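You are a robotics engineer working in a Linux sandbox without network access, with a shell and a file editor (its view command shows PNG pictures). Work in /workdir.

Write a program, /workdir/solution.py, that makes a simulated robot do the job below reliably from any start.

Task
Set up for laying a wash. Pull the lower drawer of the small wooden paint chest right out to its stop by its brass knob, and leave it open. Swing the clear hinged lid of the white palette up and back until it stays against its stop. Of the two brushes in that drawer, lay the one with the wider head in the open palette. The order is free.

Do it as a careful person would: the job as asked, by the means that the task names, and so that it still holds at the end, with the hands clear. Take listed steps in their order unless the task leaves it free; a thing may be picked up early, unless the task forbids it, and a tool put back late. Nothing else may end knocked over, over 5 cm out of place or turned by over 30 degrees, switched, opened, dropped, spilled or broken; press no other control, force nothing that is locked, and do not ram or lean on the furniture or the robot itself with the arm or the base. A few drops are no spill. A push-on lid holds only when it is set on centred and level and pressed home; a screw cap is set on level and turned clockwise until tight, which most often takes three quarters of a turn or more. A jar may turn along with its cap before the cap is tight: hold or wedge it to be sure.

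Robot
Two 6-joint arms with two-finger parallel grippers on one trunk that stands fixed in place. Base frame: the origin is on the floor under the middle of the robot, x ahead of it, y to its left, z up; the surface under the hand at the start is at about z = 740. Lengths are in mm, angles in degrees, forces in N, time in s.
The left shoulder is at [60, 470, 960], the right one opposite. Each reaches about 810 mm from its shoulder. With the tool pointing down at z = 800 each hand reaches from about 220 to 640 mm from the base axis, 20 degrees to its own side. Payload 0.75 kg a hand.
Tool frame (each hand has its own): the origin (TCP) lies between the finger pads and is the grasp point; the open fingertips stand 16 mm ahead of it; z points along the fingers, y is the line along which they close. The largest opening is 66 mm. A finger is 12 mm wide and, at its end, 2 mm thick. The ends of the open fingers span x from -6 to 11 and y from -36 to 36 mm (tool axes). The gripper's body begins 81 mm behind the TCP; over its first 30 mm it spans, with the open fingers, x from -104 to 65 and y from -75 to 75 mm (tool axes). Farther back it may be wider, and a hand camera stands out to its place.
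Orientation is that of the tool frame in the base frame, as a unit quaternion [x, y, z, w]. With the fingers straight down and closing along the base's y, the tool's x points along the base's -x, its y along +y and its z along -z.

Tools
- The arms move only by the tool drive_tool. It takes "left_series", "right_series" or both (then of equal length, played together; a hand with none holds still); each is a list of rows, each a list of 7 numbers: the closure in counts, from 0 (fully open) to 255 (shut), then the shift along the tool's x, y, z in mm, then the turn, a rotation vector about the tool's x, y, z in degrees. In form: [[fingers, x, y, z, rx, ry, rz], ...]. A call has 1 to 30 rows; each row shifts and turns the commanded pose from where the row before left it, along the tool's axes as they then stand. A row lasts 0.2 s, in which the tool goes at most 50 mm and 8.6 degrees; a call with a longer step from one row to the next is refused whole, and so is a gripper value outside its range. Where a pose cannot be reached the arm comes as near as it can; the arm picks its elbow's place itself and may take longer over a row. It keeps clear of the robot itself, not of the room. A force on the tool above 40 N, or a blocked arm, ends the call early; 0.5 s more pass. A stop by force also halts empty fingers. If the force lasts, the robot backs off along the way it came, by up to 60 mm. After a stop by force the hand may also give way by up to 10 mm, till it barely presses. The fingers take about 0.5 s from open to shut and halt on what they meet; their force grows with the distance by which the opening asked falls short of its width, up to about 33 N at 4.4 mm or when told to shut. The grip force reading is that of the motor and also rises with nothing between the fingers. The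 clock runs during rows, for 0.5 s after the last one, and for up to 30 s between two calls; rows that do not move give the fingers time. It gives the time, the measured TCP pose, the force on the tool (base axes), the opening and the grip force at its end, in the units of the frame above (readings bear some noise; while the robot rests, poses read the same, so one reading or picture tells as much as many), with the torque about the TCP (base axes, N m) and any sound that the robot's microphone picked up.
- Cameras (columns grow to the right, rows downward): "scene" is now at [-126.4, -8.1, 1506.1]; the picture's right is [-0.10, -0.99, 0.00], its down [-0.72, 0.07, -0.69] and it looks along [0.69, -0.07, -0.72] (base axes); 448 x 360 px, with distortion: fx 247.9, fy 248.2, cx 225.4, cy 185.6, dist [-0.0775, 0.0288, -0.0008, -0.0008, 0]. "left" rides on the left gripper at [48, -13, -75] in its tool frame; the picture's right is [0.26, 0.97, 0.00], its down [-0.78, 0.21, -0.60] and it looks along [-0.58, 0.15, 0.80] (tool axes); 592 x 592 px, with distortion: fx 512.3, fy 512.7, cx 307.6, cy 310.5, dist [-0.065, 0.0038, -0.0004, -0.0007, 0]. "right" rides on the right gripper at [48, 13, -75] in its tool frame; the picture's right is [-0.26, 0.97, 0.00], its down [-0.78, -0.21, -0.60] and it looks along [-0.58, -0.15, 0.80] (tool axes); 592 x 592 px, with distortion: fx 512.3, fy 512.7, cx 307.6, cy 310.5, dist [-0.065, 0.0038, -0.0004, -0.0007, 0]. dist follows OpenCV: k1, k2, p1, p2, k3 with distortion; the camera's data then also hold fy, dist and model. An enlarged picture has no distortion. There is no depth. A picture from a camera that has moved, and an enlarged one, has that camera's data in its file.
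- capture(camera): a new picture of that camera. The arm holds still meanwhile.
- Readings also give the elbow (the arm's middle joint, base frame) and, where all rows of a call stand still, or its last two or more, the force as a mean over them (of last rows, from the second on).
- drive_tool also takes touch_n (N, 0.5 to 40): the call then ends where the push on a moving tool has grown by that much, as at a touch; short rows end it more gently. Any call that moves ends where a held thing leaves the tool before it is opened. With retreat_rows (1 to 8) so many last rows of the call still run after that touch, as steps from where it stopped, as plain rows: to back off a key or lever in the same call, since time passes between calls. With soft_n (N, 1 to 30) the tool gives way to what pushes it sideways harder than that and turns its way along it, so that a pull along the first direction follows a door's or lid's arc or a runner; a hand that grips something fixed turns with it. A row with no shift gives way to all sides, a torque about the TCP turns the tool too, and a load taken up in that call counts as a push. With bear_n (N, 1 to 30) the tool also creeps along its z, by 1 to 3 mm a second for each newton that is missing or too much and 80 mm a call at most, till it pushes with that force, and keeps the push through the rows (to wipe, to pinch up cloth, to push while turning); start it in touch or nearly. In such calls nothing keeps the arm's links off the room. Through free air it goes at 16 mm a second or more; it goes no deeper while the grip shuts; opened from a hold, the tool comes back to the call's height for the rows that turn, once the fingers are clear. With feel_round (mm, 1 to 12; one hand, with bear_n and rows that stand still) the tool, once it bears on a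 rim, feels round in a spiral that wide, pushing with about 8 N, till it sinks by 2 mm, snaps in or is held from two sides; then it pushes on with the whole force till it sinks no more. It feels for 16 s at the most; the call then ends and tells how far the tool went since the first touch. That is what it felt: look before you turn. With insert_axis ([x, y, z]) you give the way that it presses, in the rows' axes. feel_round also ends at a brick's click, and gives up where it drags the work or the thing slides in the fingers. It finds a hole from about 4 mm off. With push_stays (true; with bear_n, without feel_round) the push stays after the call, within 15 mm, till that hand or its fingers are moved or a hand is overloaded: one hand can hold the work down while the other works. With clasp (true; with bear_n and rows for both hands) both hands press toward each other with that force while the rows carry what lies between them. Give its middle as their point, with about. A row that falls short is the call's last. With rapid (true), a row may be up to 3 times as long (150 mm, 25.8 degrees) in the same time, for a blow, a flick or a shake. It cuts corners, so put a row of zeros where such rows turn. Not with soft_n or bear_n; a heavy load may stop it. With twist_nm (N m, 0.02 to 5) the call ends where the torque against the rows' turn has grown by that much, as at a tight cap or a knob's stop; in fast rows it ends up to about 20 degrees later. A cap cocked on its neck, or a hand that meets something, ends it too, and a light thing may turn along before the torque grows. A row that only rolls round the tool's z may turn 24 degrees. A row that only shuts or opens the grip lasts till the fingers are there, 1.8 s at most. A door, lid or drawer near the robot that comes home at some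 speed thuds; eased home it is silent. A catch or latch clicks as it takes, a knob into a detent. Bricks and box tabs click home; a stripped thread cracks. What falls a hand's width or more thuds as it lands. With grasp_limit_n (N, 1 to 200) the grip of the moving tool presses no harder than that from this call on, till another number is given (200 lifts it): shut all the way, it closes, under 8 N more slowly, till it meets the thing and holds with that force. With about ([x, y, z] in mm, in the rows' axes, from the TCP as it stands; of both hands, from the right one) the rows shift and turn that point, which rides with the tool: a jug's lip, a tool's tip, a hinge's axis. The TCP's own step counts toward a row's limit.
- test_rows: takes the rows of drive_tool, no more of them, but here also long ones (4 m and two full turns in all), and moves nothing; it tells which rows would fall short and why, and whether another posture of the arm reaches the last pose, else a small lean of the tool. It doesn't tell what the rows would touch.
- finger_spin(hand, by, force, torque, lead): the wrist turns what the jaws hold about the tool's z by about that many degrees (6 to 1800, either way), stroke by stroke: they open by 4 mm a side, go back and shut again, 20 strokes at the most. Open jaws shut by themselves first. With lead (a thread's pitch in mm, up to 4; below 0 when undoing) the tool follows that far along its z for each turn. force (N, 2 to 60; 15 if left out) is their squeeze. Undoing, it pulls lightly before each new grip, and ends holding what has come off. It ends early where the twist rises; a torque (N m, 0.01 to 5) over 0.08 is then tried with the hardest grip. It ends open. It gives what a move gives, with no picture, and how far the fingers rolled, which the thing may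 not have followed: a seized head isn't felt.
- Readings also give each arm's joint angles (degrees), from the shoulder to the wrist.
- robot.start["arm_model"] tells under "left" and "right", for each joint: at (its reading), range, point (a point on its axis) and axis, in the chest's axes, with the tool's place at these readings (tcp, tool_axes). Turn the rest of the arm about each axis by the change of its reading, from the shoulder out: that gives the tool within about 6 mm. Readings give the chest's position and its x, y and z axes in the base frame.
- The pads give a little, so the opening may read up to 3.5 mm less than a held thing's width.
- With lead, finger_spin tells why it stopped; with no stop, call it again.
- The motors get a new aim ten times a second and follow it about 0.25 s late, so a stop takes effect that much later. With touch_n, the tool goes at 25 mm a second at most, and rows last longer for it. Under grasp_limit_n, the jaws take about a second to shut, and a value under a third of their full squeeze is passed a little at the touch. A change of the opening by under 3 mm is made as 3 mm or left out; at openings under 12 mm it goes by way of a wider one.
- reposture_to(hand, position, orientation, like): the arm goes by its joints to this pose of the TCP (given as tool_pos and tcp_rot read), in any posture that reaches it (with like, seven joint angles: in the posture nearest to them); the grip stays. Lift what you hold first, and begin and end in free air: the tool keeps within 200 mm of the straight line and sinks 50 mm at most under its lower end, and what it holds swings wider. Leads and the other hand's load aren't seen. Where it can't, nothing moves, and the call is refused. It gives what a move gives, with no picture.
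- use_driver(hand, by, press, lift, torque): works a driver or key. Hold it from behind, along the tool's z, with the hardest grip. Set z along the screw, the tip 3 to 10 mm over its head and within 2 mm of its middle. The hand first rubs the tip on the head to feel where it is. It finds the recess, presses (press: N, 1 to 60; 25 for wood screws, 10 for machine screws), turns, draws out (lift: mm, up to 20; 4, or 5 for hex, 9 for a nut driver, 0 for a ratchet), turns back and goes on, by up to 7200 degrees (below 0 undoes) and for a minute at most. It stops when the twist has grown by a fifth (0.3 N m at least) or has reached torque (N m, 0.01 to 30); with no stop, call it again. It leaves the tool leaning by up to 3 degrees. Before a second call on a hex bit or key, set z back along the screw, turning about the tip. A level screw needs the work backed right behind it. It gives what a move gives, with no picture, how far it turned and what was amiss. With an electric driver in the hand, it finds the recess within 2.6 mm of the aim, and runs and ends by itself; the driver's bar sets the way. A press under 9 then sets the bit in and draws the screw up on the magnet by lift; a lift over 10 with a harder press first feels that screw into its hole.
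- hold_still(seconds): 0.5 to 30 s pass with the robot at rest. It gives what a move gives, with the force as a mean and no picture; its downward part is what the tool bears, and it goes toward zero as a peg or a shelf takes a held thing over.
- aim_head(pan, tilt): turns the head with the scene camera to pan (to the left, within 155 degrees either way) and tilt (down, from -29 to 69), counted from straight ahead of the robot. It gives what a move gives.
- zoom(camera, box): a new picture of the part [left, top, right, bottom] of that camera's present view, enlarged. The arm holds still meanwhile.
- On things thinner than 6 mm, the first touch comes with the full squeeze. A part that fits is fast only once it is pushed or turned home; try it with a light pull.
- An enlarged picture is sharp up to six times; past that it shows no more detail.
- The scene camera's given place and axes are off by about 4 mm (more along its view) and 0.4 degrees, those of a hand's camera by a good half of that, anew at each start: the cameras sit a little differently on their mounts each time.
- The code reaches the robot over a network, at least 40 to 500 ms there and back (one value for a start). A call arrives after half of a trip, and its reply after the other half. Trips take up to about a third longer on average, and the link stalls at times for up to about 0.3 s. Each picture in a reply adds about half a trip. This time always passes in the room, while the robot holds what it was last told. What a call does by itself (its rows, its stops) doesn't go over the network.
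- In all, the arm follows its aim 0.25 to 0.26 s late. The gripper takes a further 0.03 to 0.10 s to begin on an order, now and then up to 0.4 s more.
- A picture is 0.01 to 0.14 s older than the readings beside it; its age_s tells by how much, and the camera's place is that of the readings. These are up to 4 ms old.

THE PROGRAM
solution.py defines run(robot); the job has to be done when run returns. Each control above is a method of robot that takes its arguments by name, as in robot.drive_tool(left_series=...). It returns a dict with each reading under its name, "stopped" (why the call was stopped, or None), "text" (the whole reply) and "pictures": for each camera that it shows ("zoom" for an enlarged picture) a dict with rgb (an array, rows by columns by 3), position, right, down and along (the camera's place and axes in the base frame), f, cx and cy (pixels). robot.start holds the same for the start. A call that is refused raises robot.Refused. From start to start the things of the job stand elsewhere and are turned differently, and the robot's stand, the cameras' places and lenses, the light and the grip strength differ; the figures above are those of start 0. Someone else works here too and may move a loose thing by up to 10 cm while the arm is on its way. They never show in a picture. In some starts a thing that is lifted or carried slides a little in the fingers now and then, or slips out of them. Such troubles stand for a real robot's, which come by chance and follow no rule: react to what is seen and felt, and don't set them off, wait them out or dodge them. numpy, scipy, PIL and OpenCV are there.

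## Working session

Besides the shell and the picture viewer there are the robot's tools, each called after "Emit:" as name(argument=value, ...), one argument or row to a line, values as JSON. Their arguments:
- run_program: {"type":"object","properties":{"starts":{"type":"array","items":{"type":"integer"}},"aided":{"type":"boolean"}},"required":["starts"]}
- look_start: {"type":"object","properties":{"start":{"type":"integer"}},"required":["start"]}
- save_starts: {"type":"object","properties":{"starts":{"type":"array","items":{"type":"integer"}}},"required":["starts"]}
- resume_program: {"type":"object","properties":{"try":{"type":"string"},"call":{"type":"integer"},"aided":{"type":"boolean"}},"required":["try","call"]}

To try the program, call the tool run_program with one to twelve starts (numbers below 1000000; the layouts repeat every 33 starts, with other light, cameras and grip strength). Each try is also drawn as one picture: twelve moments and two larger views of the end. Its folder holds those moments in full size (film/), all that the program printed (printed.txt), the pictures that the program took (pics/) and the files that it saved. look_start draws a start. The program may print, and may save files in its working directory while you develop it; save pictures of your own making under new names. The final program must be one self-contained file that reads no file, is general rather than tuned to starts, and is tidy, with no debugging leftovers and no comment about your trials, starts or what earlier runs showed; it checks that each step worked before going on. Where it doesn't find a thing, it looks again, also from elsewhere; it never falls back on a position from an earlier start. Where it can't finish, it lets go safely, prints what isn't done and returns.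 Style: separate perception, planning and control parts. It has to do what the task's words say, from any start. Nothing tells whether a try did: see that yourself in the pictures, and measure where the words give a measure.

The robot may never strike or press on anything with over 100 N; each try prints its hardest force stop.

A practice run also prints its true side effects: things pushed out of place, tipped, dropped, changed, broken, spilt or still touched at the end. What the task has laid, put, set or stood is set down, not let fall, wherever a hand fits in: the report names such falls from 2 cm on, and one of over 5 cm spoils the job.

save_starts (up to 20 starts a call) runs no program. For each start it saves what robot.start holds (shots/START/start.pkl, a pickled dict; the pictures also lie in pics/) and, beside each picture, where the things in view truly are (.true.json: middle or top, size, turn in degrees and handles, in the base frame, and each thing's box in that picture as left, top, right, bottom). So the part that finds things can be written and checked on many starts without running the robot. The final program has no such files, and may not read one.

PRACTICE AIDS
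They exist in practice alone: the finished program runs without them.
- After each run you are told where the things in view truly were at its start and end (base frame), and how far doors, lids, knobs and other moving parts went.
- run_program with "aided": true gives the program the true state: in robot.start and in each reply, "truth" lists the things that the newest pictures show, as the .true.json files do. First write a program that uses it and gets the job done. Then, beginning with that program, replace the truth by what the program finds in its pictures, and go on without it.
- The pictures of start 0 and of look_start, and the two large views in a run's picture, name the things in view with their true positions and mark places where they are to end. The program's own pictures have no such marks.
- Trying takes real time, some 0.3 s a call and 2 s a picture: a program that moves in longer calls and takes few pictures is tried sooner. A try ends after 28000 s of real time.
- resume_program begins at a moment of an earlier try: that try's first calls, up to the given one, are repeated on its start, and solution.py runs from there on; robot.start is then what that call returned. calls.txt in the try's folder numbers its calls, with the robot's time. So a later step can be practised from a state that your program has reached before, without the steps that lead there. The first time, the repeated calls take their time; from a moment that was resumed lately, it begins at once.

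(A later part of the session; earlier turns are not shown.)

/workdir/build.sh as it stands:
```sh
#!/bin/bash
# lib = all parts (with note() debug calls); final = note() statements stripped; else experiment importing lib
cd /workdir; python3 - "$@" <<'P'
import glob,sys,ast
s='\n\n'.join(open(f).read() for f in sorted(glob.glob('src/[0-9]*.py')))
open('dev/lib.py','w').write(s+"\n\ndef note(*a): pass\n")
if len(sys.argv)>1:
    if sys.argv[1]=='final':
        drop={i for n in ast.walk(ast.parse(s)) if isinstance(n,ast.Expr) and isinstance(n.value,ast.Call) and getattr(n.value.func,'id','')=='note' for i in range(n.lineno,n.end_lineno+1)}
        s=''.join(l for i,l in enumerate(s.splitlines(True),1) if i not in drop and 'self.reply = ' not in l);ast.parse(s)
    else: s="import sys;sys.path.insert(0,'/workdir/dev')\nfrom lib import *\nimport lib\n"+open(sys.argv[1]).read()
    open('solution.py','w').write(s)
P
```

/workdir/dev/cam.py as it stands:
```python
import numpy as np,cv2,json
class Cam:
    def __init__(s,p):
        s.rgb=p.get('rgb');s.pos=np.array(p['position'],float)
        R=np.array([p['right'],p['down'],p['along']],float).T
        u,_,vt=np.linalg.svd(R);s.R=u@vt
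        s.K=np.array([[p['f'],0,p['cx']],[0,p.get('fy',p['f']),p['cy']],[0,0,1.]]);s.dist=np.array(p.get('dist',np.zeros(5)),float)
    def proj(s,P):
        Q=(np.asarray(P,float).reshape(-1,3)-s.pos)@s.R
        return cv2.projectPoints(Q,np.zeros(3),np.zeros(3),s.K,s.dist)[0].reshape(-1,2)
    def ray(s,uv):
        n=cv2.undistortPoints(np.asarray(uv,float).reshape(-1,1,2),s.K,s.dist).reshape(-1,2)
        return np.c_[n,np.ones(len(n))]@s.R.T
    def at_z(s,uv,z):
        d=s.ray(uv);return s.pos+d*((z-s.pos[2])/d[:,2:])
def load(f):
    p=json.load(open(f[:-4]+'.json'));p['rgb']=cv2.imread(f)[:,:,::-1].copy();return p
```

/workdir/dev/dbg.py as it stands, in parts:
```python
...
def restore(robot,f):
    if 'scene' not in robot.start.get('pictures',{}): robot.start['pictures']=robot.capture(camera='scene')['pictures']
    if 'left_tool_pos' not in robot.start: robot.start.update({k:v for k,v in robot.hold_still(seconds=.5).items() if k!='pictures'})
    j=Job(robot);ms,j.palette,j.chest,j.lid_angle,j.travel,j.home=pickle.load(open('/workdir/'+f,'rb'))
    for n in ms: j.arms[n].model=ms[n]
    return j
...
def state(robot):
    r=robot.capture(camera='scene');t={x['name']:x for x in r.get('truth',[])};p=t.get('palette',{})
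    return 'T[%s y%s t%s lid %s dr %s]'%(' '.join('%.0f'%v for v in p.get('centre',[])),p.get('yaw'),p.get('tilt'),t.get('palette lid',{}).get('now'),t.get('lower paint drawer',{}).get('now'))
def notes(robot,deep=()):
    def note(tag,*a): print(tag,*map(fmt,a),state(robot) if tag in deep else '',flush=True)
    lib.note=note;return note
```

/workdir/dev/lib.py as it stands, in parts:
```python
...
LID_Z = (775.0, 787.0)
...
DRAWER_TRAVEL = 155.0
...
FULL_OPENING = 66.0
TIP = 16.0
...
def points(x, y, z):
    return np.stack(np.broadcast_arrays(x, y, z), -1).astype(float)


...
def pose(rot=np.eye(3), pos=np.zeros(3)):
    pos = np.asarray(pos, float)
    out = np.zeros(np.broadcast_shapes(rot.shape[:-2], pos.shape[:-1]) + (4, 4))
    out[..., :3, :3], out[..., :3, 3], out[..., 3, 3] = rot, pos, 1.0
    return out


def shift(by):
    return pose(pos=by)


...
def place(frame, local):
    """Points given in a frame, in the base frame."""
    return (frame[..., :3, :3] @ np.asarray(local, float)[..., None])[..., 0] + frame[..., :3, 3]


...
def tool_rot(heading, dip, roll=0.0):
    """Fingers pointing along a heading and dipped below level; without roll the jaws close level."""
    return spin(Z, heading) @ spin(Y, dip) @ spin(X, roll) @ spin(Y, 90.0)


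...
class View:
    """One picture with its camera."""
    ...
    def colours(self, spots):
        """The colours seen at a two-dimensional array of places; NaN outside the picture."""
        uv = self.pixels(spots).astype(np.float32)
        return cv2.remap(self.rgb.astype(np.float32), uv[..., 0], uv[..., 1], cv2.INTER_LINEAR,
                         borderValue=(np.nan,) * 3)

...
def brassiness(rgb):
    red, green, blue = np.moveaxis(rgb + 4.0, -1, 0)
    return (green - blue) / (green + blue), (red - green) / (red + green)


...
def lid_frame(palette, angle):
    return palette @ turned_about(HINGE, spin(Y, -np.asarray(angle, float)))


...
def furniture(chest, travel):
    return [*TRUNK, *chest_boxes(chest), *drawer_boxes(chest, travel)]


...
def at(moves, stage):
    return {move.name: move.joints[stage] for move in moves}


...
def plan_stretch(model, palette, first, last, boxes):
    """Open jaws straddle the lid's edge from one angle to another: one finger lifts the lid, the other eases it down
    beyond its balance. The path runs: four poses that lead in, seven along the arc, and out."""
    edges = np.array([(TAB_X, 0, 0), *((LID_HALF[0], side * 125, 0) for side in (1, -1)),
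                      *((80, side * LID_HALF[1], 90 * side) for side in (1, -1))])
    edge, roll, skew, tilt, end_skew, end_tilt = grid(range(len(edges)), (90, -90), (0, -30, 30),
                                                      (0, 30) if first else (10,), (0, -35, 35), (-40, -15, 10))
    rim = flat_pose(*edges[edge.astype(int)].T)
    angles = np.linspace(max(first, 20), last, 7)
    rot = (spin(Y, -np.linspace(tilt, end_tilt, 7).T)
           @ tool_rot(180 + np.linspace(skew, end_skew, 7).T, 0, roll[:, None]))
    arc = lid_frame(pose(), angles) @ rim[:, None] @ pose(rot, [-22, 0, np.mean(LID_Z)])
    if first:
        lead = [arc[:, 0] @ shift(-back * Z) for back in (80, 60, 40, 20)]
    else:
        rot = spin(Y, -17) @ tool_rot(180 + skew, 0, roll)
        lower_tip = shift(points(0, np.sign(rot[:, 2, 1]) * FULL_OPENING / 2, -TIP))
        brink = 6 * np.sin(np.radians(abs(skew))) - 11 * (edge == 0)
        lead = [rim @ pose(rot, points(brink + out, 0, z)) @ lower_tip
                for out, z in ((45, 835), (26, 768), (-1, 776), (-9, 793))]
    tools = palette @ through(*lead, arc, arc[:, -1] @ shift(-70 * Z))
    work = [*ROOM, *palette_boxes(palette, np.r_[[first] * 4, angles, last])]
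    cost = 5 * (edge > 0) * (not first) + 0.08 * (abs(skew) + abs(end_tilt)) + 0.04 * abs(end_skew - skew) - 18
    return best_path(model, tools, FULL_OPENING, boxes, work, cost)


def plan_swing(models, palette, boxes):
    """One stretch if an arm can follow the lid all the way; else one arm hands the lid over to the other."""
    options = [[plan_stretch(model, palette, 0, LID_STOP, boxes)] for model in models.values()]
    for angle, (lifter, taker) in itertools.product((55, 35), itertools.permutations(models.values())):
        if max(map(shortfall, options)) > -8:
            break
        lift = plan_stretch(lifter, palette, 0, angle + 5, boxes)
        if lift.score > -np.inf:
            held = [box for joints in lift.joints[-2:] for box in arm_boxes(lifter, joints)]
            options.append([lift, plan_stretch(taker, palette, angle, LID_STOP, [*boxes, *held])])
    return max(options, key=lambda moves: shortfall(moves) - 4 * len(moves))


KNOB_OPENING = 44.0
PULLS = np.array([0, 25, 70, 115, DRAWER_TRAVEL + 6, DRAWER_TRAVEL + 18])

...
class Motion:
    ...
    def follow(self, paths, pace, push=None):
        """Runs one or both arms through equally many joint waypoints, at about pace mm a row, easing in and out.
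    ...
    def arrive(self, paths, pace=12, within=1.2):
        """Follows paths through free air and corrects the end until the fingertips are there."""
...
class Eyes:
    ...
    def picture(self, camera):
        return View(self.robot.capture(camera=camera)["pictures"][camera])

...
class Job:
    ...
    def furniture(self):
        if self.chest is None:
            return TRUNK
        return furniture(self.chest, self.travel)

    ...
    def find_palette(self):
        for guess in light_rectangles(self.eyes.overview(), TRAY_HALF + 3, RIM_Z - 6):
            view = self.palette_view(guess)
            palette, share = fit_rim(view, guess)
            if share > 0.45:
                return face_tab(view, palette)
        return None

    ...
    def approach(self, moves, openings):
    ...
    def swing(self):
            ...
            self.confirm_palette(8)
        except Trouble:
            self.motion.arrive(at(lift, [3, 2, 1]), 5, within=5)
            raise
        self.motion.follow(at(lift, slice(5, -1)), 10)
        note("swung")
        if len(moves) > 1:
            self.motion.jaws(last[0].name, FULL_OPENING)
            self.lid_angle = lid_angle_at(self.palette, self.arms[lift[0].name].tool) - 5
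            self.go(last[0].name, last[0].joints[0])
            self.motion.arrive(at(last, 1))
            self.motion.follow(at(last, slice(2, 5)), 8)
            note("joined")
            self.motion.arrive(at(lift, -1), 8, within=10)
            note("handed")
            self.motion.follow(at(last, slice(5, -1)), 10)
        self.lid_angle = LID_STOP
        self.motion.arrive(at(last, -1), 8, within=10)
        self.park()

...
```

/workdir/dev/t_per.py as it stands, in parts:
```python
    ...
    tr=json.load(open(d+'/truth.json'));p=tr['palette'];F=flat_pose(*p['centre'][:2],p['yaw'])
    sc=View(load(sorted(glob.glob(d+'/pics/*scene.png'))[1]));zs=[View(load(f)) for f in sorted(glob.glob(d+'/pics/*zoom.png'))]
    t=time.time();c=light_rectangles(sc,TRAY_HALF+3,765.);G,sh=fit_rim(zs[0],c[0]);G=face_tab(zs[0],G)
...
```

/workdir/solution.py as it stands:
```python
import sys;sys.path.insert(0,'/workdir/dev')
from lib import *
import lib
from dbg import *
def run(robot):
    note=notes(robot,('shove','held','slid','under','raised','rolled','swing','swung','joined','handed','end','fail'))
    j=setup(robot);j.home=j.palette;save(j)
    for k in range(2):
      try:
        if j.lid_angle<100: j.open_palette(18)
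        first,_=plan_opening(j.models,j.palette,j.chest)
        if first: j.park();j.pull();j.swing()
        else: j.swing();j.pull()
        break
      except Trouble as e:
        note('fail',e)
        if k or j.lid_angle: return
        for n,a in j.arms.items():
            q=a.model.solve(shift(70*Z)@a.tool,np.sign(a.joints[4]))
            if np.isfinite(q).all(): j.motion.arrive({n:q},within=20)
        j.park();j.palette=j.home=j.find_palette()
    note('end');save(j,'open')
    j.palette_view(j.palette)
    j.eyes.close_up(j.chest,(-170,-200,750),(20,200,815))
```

Emit:
run_program(
  starts=[0,2,16,1,22,30],
  aided=true,
)

```text
start 0: the program ran to its end; ended at 586 s after 194 calls; force stops 1, the hardest at 40 N; side effects: none; picture: runs/038_start0/film.png
truly, at the start (base frame, mm): lower paint drawer middle [834.0, -291.0, 769.0], slid to 0.0 (shut 0.0, open 155.0); palette lid middle [444.0, -77.0, 784.0], turned to -0.0 degrees (shut 0.0, open 109.0); palette middle [447.0, -77.0, 756.0], turned 175.0 degrees
truly, at the end (base frame, mm): lower paint drawer middle [679.0, -303.0, 769.0], slid to 155.0 (shut 0.0, open 155.0); palette lid middle [574.0, -118.0, 853.0], turned to 109.0 degrees (shut 0.0, open 109.0); wide wash brush middle [661.0, -305.0, 762.0], turned -85.0 degrees; palette middle [404.0, -57.0, 756.0], turned 160.0 degrees
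truly, parts that move: lower paint drawer slides from 0 (shut) to 155 (open) mm: 0 at the start, 0 to 155 on the way, 155 at the end; palette lid turns from 0 (shut) to 109 (open) degrees: -0 at the start, -0 to 109 on the way, 109 at the end; upper paint drawer slides from 0 (shut) to 155 (open) mm: 0 at the start, 0 to 0 on the way, 0 at the end
cal [np.float64(0.96), np.float64(0.91)]
shove 0.00 0.00 T[447 -77 756 y175.0 t0 lid -0.0 dr 0.0]
pry [l14 r23] 
fail stopped in row 9 (left hand): the force on the tool passed its limit at 40 N (the readings are from after the stop); the commanded pose is now the measured one T[449 -80 756 y175.0 t0 lid -0.0 dr 0.0]
shove 0.00 0.00 T[458 -84 756 y176.0 t0 lid -0.0 dr 0.0]
pry [l21 r22] 
rolled T[458 -85 758 y175.0 t1 lid 4.9 dr 0.0]
confirm 0.94 2.3 0.27 
shove 60.3 15.7 T[459 -82 756 y176.0 t0 lid 2.6 dr 0.0]
moves [l21 r22] 
held <412 -45 y160.0> [[1.8 -1.8 2.4] [-2.8 -0.95 -1.1]] [10.1 10.0] T[458 -82 756 y175.0 t0 lid 2.5 dr 0.0]
slid [[2.6 -3.8 3.3] [-0.68 -1.2 -0.90]] T[407 -55 756 y160.0 t0 lid 2.5 dr 0.0]
shove 0.63 0.32 T[406 -54 756 y160.0 t0 lid 2.6 dr 0.0]
knob [-6.8 1.1 -0.40] 
width 20.6 
pulled 2 [0.49 -2.2 -0.39] 20.6 [0.00 0.00] [22.7 4.9 -11.3] 
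pulled 3 [2.3 -2.1 -0.27] 20.5 [0.00 0.00] [17.2 4.2 -12.9] 
pulled 4 [2.4 -2.3 -0.19] 20.5 [0.00 0.00] [18.7 3.5 -5.4] 
pulled 5 [4.3 -2.7 -0.34] 20.2 [-1.00 -0.08] [22.9 4.3 -8.7] 
swing [l17] T[406 -54 756 y160.0 t0 lid 2.6 dr 155.0]
under T[406 -54 756 y160.0 t0 lid 2.6 dr 155.0]
raised T[404 -55 756 y160.0 t0 lid 7.0 dr 155.0]
confirm 0.94 3.5 0.56 
swung T[404 -57 756 y160.0 t0 lid 109.0 dr 155.0]
end T[404 -57 756 y160.0 t0 lid 109.0 dr 155.0]

start 2: the program ran to its end; ended at 559 s after 187 calls; force stops 0; side effects: none; picture: runs/038_start2/film.png
truly, at the start (base frame, mm): lower paint drawer middle [784.0, -241.0, 769.0], slid to 0.0 (shut 0.0, open 155.0); palette lid middle [386.0, 110.0, 784.0], turned to -0.0 degrees (shut 0.0, open 109.0); palette middle [389.0, 111.0, 756.0], turned -172.0 degrees
truly, at the end (base frame, mm): lower paint drawer middle [629.0, -254.0, 769.0], slid to 155.0 (shut 0.0, open 155.0); palette lid middle [568.0, 152.0, 853.0], turned to 109.0 degrees (shut 0.0, open 109.0); wide wash brush middle [611.0, -255.0, 762.0], turned -85.0 degrees; palette middle [399.0, 88.0, 756.0], turned -159.0 degrees
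truly, parts that move: lower paint drawer slides from 0 (shut) to 155 (open) mm: 0 at the start, 0 to 155 on the way, 155 at the end; palette lid turns from 0 (shut) to 109 (open) degrees: -0 at the start, -0 to 109 on the way, 109 at the end; upper paint drawer slides from 0 (shut) to 155 (open) mm: 0 at the start, 0 to 0 on the way, 0 at the end; easel frame turns from 0 (shut) to 7 (open) degrees: 0 at the start, 0 to 0 on the way, 0 at the end
cal [np.float64(0.93), np.float64(0.95)]
shove 0.00 12.0 T[389 111 756 y-172.0 t0 lid -0.0 dr 0.0]
moves [r22 l23] 
held <387 114 y-159.6> [[1.1 0.69 0.73] [-0.17 0.32 -1.1]] [19.7 19.9] T[390 111 756 y-171.0 t0 lid -0.0 dr 0.0]
slid [[0.19 1.5 0.21] [1.2 0.77 -1.2]] T[391 112 757 y-160.0 t0 lid 0.0 dr 0.0]
shove 1.4 0.01 T[390 111 756 y-160.0 t0 lid -0.0 dr 0.0]
pry [r23 l23] 
rolled T[392 113 757 y-159.0 t0 lid 4.0 dr 0.0]
confirm 0.95 1.8 0.84 
shove 0.00 0.00 T[391 112 756 y-159.0 t0 lid 2.6 dr 0.0]
swing [r26 l39] T[391 112 756 y-159.0 t0 lid 2.6 dr 0.0]
under T[391 112 756 y-159.0 t0 lid 2.6 dr 0.0]
raised T[391 113 756 y-159.0 t0 lid 6.8 dr 0.0]
confirm 0.92 4.6 0.42 
swung T[390 117 756 y-159.0 t0 lid 52.1 dr 0.0]
joined T[390 117 756 y-159.0 t0 lid 52.2 dr 0.0]
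handed T[399 88 756 y-159.0 t0 lid 48.8 dr 0.0]
knob [-1.0 -3.8 -3.3] 
width 20.6 
pulled 2 [0.88 -0.32 -0.86] 20.6 [0.00 0.00] [20.1 7.2 -10.0] 
pulled 3 [0.85 -0.18 -0.36] 20.6 [0.00 0.00] [17.7 7.3 -8.2] 
pulled 4 [1.8 0.03 -0.34] 20.6 [0.00 0.00] [16.1 8.0 -7.9] 
pulled 5 [4.4 -0.09 0.18] 20.4 [-1.00 -0.08] [20.4 7.4 -11.4] 
end T[399 88 756 y-159.0 t0 lid 109.0 dr 155.0]

start 16: the program ran to its end; ended at 763 s after 234 calls; force stops 0; side effects: none; picture: runs/038_start16/film.png
truly, at the start (base frame, mm): lower paint drawer middle [784.0, -241.0, 769.0], slid to 0.0 (shut 0.0, open 155.0); palette lid middle [403.0, 29.0, 784.0], turned to -0.0 degrees (shut 0.0, open 109.0); palette middle [404.0, 32.0, 756.0], turned -110.0 degrees
truly, at the end (base frame, mm): lower paint drawer middle [629.0, -254.0, 769.0], slid to 155.0 (shut 0.0, open 155.0); palette lid middle [513.0, 170.0, 853.0], turned to 109.0 degrees (shut 0.0, open 109.0); wide wash brush middle [611.0, -255.0, 762.0], turned -85.0 degrees; palette middle [384.0, 44.0, 756.0], turned -136.0 degrees
truly, parts that move: lower paint drawer slides from 0 (shut) to 155 (open) mm: 0 at the start, 0 to 155 on the way, 155 at the end; palette lid turns from 0 (shut) to 109 (open) degrees: -0 at the start, -0 to 109 on the way, 109 at the end; upper paint drawer slides from 0 (shut) to 155 (open) mm: 0 at the start, 0 to 0 on the way, 0 at the end
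cal [np.float64(0.87), np.float64(0.9)]
shove 0.00 0.00 T[404 32 756 y-110.0 t0 lid -0.0 dr 0.0]
pry [r21 l21] 
rolled T[403 30 756 y-109.0 t0 lid 3.0 dr 0.0]
confirm 0.91 2.2 0.36 
shove 30.8 24.4 T[402 30 756 y-110.0 t0 lid 2.6 dr 0.0]
moves [r20 l21] 
held <386 61 y-133.7> [[-1.7 3.9 -0.17] [2.3 -4.0 1.3]] [20.0 1.3] T[402 31 756 y-109.0 t0 lid 2.5 dr 0.0]
slid [[-0.98 2.5 2.2] [1.8 -4.9 2.2]] T[388 57 756 y-133.0 t0 lid 2.4 dr 0.0]
shove 1.3 0.20 T[388 57 756 y-134.0 t0 lid 2.5 dr 0.0]
swing [r21 l41] T[388 57 756 y-134.0 t0 lid 2.5 dr 0.0]
under T[388 57 756 y-134.0 t0 lid 2.5 dr 0.0]
raised T[388 57 756 y-134.0 t0 lid 4.4 dr 0.0]
confirm 0.86 12.1 2.4 
fail the palette is not where it was T[383 46 756 y-136.0 t0 lid 2.6 dr 0.0]
shove 0.00 0.00 T[383 46 756 y-136.0 t0 lid 2.6 dr 0.0]
pry [r22 l22] 
rolled T[384 44 756 y-136.0 t0 lid 4.4 dr 0.0]
confirm 0.91 2.0 0.53 
shove 0.00 0.00 T[383 44 756 y-136.0 t0 lid 2.6 dr 0.0]
swing [r19 l41] T[383 44 756 y-136.0 t0 lid 2.6 dr 0.0]
under T[383 44 756 y-136.0 t0 lid 2.6 dr 0.0]
raised T[383 44 756 y-136.0 t0 lid 4.7 dr 0.0]
swung T[384 44 756 y-136.0 t0 lid 54.8 dr 0.0]
joined T[384 44 756 y-136.0 t0 lid 55.2 dr 0.0]
handed T[384 44 756 y-136.0 t0 lid 50.3 dr 0.0]
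knob [0.19 -3.9 -1.4] 
width 20.7 
pulled 2 [0.64 1.2 -0.30] 20.7 [0.00 0.00] [18.2 7.8 -9.0] 
pulled 3 [0.58 1.6 -0.03] 20.7 [0.00 0.00] [15.5 7.0 -8.9] 
pulled 4 [1.6 1.7 0.13] 20.7 [0.00 0.00] [13.5 6.5 -5.0] 
pulled 5 [4.3 1.4 0.46] 20.6 [-1.00 -0.09] [20.5 11.4 -8.3] 
end T[384 44 756 y-136.0 t0 lid 109.0 dr 155.0]

start 1: the program ran to its end; ended at 586 s after 189 calls; force stops 0; side effects: none; picture: runs/038_start1/film.png
truly, at the start (base frame, mm): lower paint drawer middle [735.0, -290.0, 769.0], slid to 0.0 (shut 0.0, open 155.0); palette lid middle [421.0, 101.0, 784.0], turned to -0.0 degrees (shut 0.0, open 109.0); palette middle [419.0, 103.0, 756.0], turned -55.0 degrees
truly, at the end (base frame, mm): lower paint drawer middle [579.0, -304.0, 769.0], slid to 155.0 (shut 0.0, open 155.0); palette lid middle [333.0, 261.0, 853.0], turned to 109.0 degrees (shut 0.0, open 109.0); wide wash brush middle [561.0, -305.0, 762.0], turned -85.0 degrees; palette middle [417.0, 102.0, 756.0], turned -62.0 degrees
truly, parts that move: lower paint drawer slides from 0 (shut) to 155 (open) mm: 0 at the start, 0 to 155 on the way, 155 at the end; palette lid turns from 0 (shut) to 109 (open) degrees: -0 at the start, -0 to 109 on the way, 109 at the end; upper paint drawer slides from 0 (shut) to 155 (open) mm: 0 at the start, 0 to 0 on the way, 0 at the end
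cal [np.float64(0.85), np.float64(0.94)]
shove 0.00 0.00 T[419 103 756 y-55.0 t0 lid -0.0 dr 0.0]
pry [r22 l23] 
rolled T[419 104 756 y-57.0 t0 lid 4.7 dr 0.0]
confirm 0.94 1.9 0.44 
shove 1.9 7.6 T[418 105 756 y-56.0 t0 lid 2.6 dr 0.0]
moves [r24 l23] 
held <417 91 y-63.9> [[1.0 1.8 2.1] [-0.04 0.07 -0.77]] [20.2 20.0] T[418 104 756 y-56.0 t0 lid 2.6 dr 0.0]
slid [[3.3 0.04 1.9] [-0.70 -1.8 -0.43]] T[418 102 756 y-62.0 t0 lid 2.5 dr 0.0]
confirm 0.92 2.1 1.5 
shove 2.1 1.5 T[418 101 756 y-62.0 t0 lid 2.6 dr 0.0]
knob [-2.4 -6.8 -2.1] 
width 20.6 
pulled 2 [2.4 0.94 0.40] 20.4 [0.00 0.00] [18.2 6.9 -11.6] 
pulled 3 [1.2 1.2 0.64] 20.4 [0.00 0.00] [16.0 7.3 -7.1] 
pulled 4 [3.8 1.7 0.66] 20.4 [0.00 0.00] [14.7 7.0 -5.3] 
pulled 5 [4.6 1.7 0.86] 20.4 [-1.00 -0.07] [18.3 7.9 -7.1] 
swing [r17 l30] T[418 101 756 y-62.0 t0 lid 2.6 dr 155.0]
under T[418 101 756 y-62.0 t0 lid 2.6 dr 155.0]
raised T[418 101 756 y-62.0 t0 lid 5.4 dr 155.0]
swung T[417 102 756 y-62.0 t0 lid 54.5 dr 155.0]
joined T[417 102 756 y-62.0 t0 lid 54.8 dr 155.0]
handed T[417 102 756 y-62.0 t0 lid 49.6 dr 155.0]
end T[417 102 756 y-62.0 t0 lid 109.0 dr 155.0]

start 22: the program ran to its end; ended at 795 s after 252 calls; force stops 0; side effects: palette was pushed out of place; picture: runs/038_start22/film.png
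truly, at the start (base frame, mm): lower paint drawer middle [784.0, -191.0, 769.0], slid to 0.0 (shut 0.0, open 155.0); palette lid middle [394.0, 16.0, 784.0], turned to -0.0 degrees (shut 0.0, open 109.0); palette middle [396.0, 18.0, 756.0], turned -141.0 degrees
truly, at the end (base frame, mm): lower paint drawer middle [630.0, -204.0, 769.0], slid to 155.0 (shut 0.0, open 155.0); palette lid middle [426.0, 224.0, 853.0], turned to 109.0 degrees (shut 0.0, open 109.0); wide wash brush middle [611.0, -205.0, 762.0], turned -85.0 degrees; palette middle [353.0, 59.0, 756.0], turned -114.0 degrees
truly, parts that move: lower paint drawer slides from 0 (shut) to 155 (open) mm: 0 at the start, 0 to 155 on the way, 155 at the end; palette lid turns from 0 (shut) to 109 (open) degrees: -0 at the start, -0 to 109 on the way, 109 at the end; upper paint drawer slides from 0 (shut) to 155 (open) mm: 0 at the start, 0 to 0 on the way, 0 at the end; bucket handle turns from -36 (shut) to 100 (open) degrees: -36 at the start, -36 to -36 on the way, -36 at the end
cal [np.float64(0.83), np.float64(0.96)]
shove 0.00 0.00 T[396 18 756 y-141.0 t0 lid -0.0 dr 0.0]
pry [r22 l23] 
rolled T[396 17 756 y-141.0 t0 lid 4.1 dr 0.0]
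shove 42.8 16.2 T[396 17 756 y-141.0 t0 lid 2.6 dr 0.0]
moves [r23 l22] 
held <383 50 y-125.3> [[-0.91 3.6 0.00] [0.71 -3.0 1.8]] [20.0 10.4] T[396 18 756 y-141.0 t0 lid 2.6 dr 0.0]
slid [[-1.2 4.8 0.58] [1.2 -1.5 -0.75]] T[374 56 756 y-125.0 t0 lid 2.5 dr 0.0]
confirm 0.84 2.7 0.29 
shove 2.7 0.29 T[374 56 756 y-125.0 t0 lid 2.6 dr 0.0]
swing [r22 l41] T[374 56 756 y-125.0 t0 lid 2.6 dr 0.0]
under T[374 56 756 y-125.0 t0 lid 2.6 dr 0.0]
raised T[374 57 756 y-125.0 t0 lid 4.9 dr 0.0]
confirm 0.90 10.8 3.0 
fail the palette is not where it was T[374 44 756 y-126.0 t0 lid 2.6 dr 0.0]
shove 0.00 0.00 T[374 44 756 y-126.0 t0 lid 2.6 dr 0.0]
pry [r21 l22] 
rolled T[373 43 756 y-127.0 t0 lid 4.3 dr 0.0]
shove 30.7 16.1 T[373 43 756 y-127.0 t0 lid 2.6 dr 0.0]
moves [r23 l21] 
held <382 69 y-110.6> [[-2.8 2.7 -0.78] [1.9 -3.3 2.2]] [19.9 1.6] T[372 44 756 y-127.0 t0 lid 2.6 dr 0.0]
slid [[-4.0 3.2 -0.03] [2.2 -2.0 2.3]] T[372 76 756 y-111.0 t0 lid 2.6 dr 0.0]
confirm 0.66 3.5 0.28 
shove 3.5 0.28 T[371 76 756 y-111.0 t0 lid 2.6 dr 0.0]
swing [r25 l34] T[371 76 756 y-111.0 t0 lid 2.6 dr 0.0]
under T[371 76 756 y-111.0 t0 lid 2.6 dr 0.0]
raised T[371 76 756 y-111.0 t0 lid 3.4 dr 0.0]
swung T[371 76 756 y-111.0 t0 lid 56.7 dr 0.0]
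joined T[371 76 756 y-111.0 t0 lid 56.9 dr 0.0]
handed T[353 58 756 y-114.0 t0 lid 50.3 dr 0.0]
knob [-3.0 -0.17 -4.0] 
width 21.3 
pulled 2 [2.0 -0.03 1.8] 21.3 [0.00 0.00] [18.7 9.4 -11.3] 
pulled 3 [2.5 0.30 2.3] 21.3 [0.00 0.00] [17.8 8.8 -10.5] 
pulled 4 [3.4 1.1 2.4] 21.3 [0.00 0.00] [16.6 10.1 -4.2] 
pulled 5 [5.6 1.5 2.8] 21.3 [0.00 0.00] [21.6 12.1 -6.3] 
end T[353 59 756 y-114.0 t0 lid 109.0 dr 155.0]

start 30: the program ran to its end; ended at 509 s after 168 calls; force stops 0; side effects: none; picture: runs/038_start30/film.png
truly, at the start (base frame, mm): lower paint drawer middle [785.0, -240.0, 769.0], slid to 0.0 (shut 0.0, open 155.0); palette lid middle [411.0, 72.0, 784.0], turned to -0.0 degrees (shut 0.0, open 109.0); palette middle [408.0, 72.0, 756.0], turned 3.0 degrees
truly, at the end (base frame, mm): lower paint drawer middle [629.0, -254.0, 769.0], slid to 155.0 (shut 0.0, open 155.0); palette lid middle [233.0, 22.0, 853.0], turned to 109.0 degrees (shut 0.0, open 109.0); wide wash brush middle [611.0, -255.0, 762.0], turned -85.0 degrees; palette middle [407.0, 69.0, 756.0], turned 15.0 degrees
truly, parts that move: lower paint drawer slides from 0 (shut) to 155 (open) mm: 0 at the start, 0 to 155 on the way, 155 at the end; palette lid turns from 0 (shut) to 109 (open) degrees: -0 at the start, -0 to 109 on the way, 109 at the end; upper paint drawer slides from 0 (shut) to 155 (open) mm: 0 at the start, 0 to 0 on the way, 0 at the end; easel frame turns from 0 (shut) to 7 (open) degrees: 0 at the start, 0 to 0 on the way, 0 at the end
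cal [np.float64(0.83), np.float64(0.91)]
shove 0.00 12.0 T[408 72 756 y3.0 t0 lid -0.0 dr 0.0]
moves [l23 r23] 
held <408 58 y14.9> [[-1.5 -0.43 -2.5] [1.7 2.3 2.4]] [20.2 10.4] T[405 71 756 y3.0 t0 lid 0.0 dr 0.0]
slid [[-1.4 0.66 -2.6] [-0.02 4.7 2.1]] T[404 72 756 y15.0 t0 lid 0.0 dr 0.0]
confirm 0.89 4.0 0.12 
shove 4.0 0.12 T[404 71 756 y15.0 t0 lid -0.0 dr 0.0]
pry [l20 r23] 
rolled T[403 72 757 y16.0 t0 lid 3.6 dr 0.0]
confirm 0.89 0.89 1.2 
shove 0.00 0.00 T[405 71 756 y16.0 t0 lid 2.6 dr 0.0]
swing [l23] T[405 71 756 y16.0 t0 lid 2.6 dr 0.0]
under T[405 71 756 y16.0 t0 lid 2.6 dr 0.0]
raised T[406 70 756 y15.0 t0 lid 6.8 dr 0.0]
confirm 0.94 2.5 0.65 
swung T[407 69 756 y15.0 t0 lid 109.0 dr 0.0]
knob [-3.4 1.0 -1.4] 
width 21.1 
pulled 2 [0.99 -0.22 -0.16] 21.1 [0.00 0.00] [18.9 6.3 -8.4] 
pulled 3 [1.8 0.09 0.11] 21.1 [0.00 0.00] [19.1 5.6 -8.6] 
pulled 4 [2.6 0.22 0.01] 21.1 [0.00 0.00] [16.5 7.4 -6.0] 
pulled 5 [4.4 -0.64 0.14] 21.1 [-1.9 -1.2] [21.8 7.2 -8.3] 
end T[407 69 756 y15.0 t0 lid 109.0 dr 155.0]
```

```bash
cd /workdir
cat > dev/e_t.py <<'E'
from dbg import *
def run(robot):
    note=notes(robot,('s',))
    j=restore(robot,'runs/038_start16/state.pkl');j.palette=j.find_palette()
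    mv=plan_swing(j.models,j.palette,j.furniture())[:1];m=mv[0];a=j.arms[m.name]
    j.approach(mv,[66]);j.motion.arrive(at(mv,2),6)
    inv=np.linalg.inv(j.palette)
    for t in np.linspace(0,1,6):
        j.motion.follow({m.name:m.joints[3]*(1-t)+m.joints[4]*t},6)
        T=inv@a.tool
        note('s',t,place(T,[0,-33,16]),place(T,[0,33,16]),T[:3,2]);j.eyes.picture(m.name)
E
./build.sh dev/e_t.py; grep -n -E "capture|zoom" runs/038_start16/calls.txt | sed -n 28,48p | cut -c1-100
```

```text
93:93 324.4 s zoom
96:96 331.1 s capture
100:100 346.9 s capture
103:103 354.9 s zoom
104:104 355.3 s capture
105:105 356.4 s capture
113:113 386.7 s zoom
116:116 394.6 s zoom
120:120 404.0 s capture
122:122 407.7 s capture
125:125 417.6 s zoom
130:130 435.6 s capture
136:136 460.2 s capture
137:137 461.2 s zoom
138:138 462.2 s capture
143:143 483.2 s zoom
146:146 491.0 s zoom
151:151 510.1 s capture
155:155 522.0 s zoom
156:156 522.9 s capture
157:157 524.0 s capture
```

Emit:
resume_program(
  try="runs/038_start16",
  call=111,
  aided=true,
)

```text
start 16: the program ran to its end; ended at 429 s after 28 calls; force stops 0; side effects: palette lid is still touched; lower drawer was not taken as far as it goes; picture: runs/039_start16/film.png
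truly, at the start (base frame, mm): lower paint drawer middle [784.0, -241.0, 769.0], slid to 0.0 (shut 0.0, open 155.0); palette lid middle [403.0, 29.0, 784.0], turned to -0.0 degrees (shut 0.0, open 109.0); palette middle [404.0, 32.0, 756.0], turned -110.0 degrees
truly, at the end (base frame, mm): lower paint drawer middle [784.0, -241.0, 769.0], slid to 0.0 (shut 0.0, open 155.0); palette lid middle [399.0, 72.0, 808.0], turned to 12.0 degrees (shut 0.0, open 109.0); palette middle [395.0, 68.0, 756.0], turned -131.0 degrees; upper paint drawer middle [784.0, -241.0, 835.0], slid to 0.0 (shut 0.0, open 155.0); test board middle [805.0, -237.0, 890.0], turned -175.0 degrees; paint chest middle [817.0, -238.0, 814.0], turned -175.0 degrees
truly, parts that move: lower paint drawer slides from 0 (shut) to 155 (open) mm: 0 at the start, 0 to 0 on the way, 0 at the end; palette lid turns from 0 (shut) to 109 (open) degrees: -0 at the start, -0 to 12 on the way, 12 at the end; upper paint drawer slides from 0 (shut) to 155 (open) mm: 0 at the start, 0 to 0 on the way, 0 at the end
s 0.00 [84.4 125.6 854.6] [103.8 125.4 791.6] [-0.96 0.01 -0.29] T[388 57 756 y-134.0 t0 lid 5.3 dr 0.0]
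s 0.20 [72.7 124.8 856.9] [95.0 124.9 794.8] [-0.94 -0.00 -0.34] T[388 57 756 y-134.0 t0 lid 6.5 dr 0.0]
s 0.40 [62.2 124.3 858.1] [87.2 124.5 797.0] [-0.93 -0.00 -0.38] T[389 60 756 y-133.0 t0 lid 7.5 dr 0.0]
s 0.60 [53.9 125.4 861.4] [81.5 125.5 801.4] [-0.91 0.00 -0.42] T[391 63 756 y-132.0 t0 lid 8.8 dr 0.0]
s 0.80 [45.0 124.7 866.9] [75.0 124.5 808.1] [-0.89 -0.00 -0.45] T[393 66 756 y-132.0 t0 lid 10.7 dr 0.0]
s 1.0 [36.9 124.9 869.2] [70.0 125.1 812.1] [-0.87 0.01 -0.50] T[395 68 756 y-131.0 t0 lid 12.0 dr 0.0]
```

```bash
cd /workdir && python3 - <<'E'
s=open('src/2_planning.py').read()
s=s.replace('''    arc = lid_frame(pose(), angles) @ rim[:, None] @ pose(rot, [-22, 0, np.mean(LID_Z)])
''','''    lower_tip = shift(points(0, np.sign(roll) * FULL_OPENING / 2, -TIP))
    brink = 6 * np.sin(np.radians(abs(skew))) - 11 * (edge == 0)
    bearing = pose(rot, points(brink - 1, 0, LID_Z[0])[:, None]) @ shift(13 * Z) @ lower_tip[:, None]
    balanced = np.clip((angles - 55) / 25, first > 0, 1)[:, None, None]
    hold = bearing + balanced * (pose(rot, [-22, 0, np.mean(LID_Z)]) - bearing)
    arc = lid_frame(pose(), angles) @ rim[:, None] @ hold
''')
s=s.replace('''        lower_tip = shift(points(0, np.sign(rot[:, 2, 1]) * FULL_OPENING / 2, -TIP))
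        brink = 6 * np.sin(np.radians(abs(skew))) - 11 * (edge == 0)
''','')
s=s.replace("plan_stretch(lifter, palette, 0, angle + 5, boxes)","plan_stretch(lifter, palette, 0, angle, boxes)")
s=s.replace("DRAWER_TRAVEL + 6, DRAWER_TRAVEL + 18","DRAWER_TRAVEL + 9, DRAWER_TRAVEL + 20")
open('src/2_planning.py','w').write(s)
s=open('src/4_job.py').read()
s=s.replace("self.motion.follow(at(last, slice(2, 5)), 8)","self.motion.follow(at(last, slice(2, 6)), 8)")
s=s.replace("self.motion.follow(at(last, slice(5, -1)), 10)","self.motion.follow(at(last, slice(6, -1)), 10)")
s=s.replace("self.arms[lift[0].name].tool) - 5","self.arms[lift[0].name].tool)")
open('src/4_job.py','w').write(s)
E
./build.sh; cat > dev/t_br.py <<'E'
from lib import *
from cam import load
import pickle,glob
print(tool_rot(180,0,90)[2,1])
ims=[]
for s in (0,1,2,16,22,30):
    d='/workdir/runs/038_start%d/'%s
    ms,p,c,*_=pickle.load(open(d+'open.pkl','rb'))
    v=View(load(sorted(glob.glob(d+'pics/*zoom.png'))[-1]))
    xs,ys=np.arange(30,-130,-1.),np.arange(170,-170,-1.)
    rgb=np.nan_to_num(v.colours(place(c,points(xs[:,None],ys,762))))
    y,r=brassiness(cv2.GaussianBlur(rgb,(0,0),1))
    g=lambda a:np.repeat(np.clip(a,0,255)[...,None],3,2)
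    ims.append(np.hstack([rgb[...,::-1],g((r-y)*400+60),g(y*500)]))
cv2.imwrite('/workdir/v/a.png',cv2.resize(np.vstack(ims).astype(np.uint8),None,fx=1.4,fy=1.4))
E
cd dev; python3 t_br.py
```

```text
1.0
```

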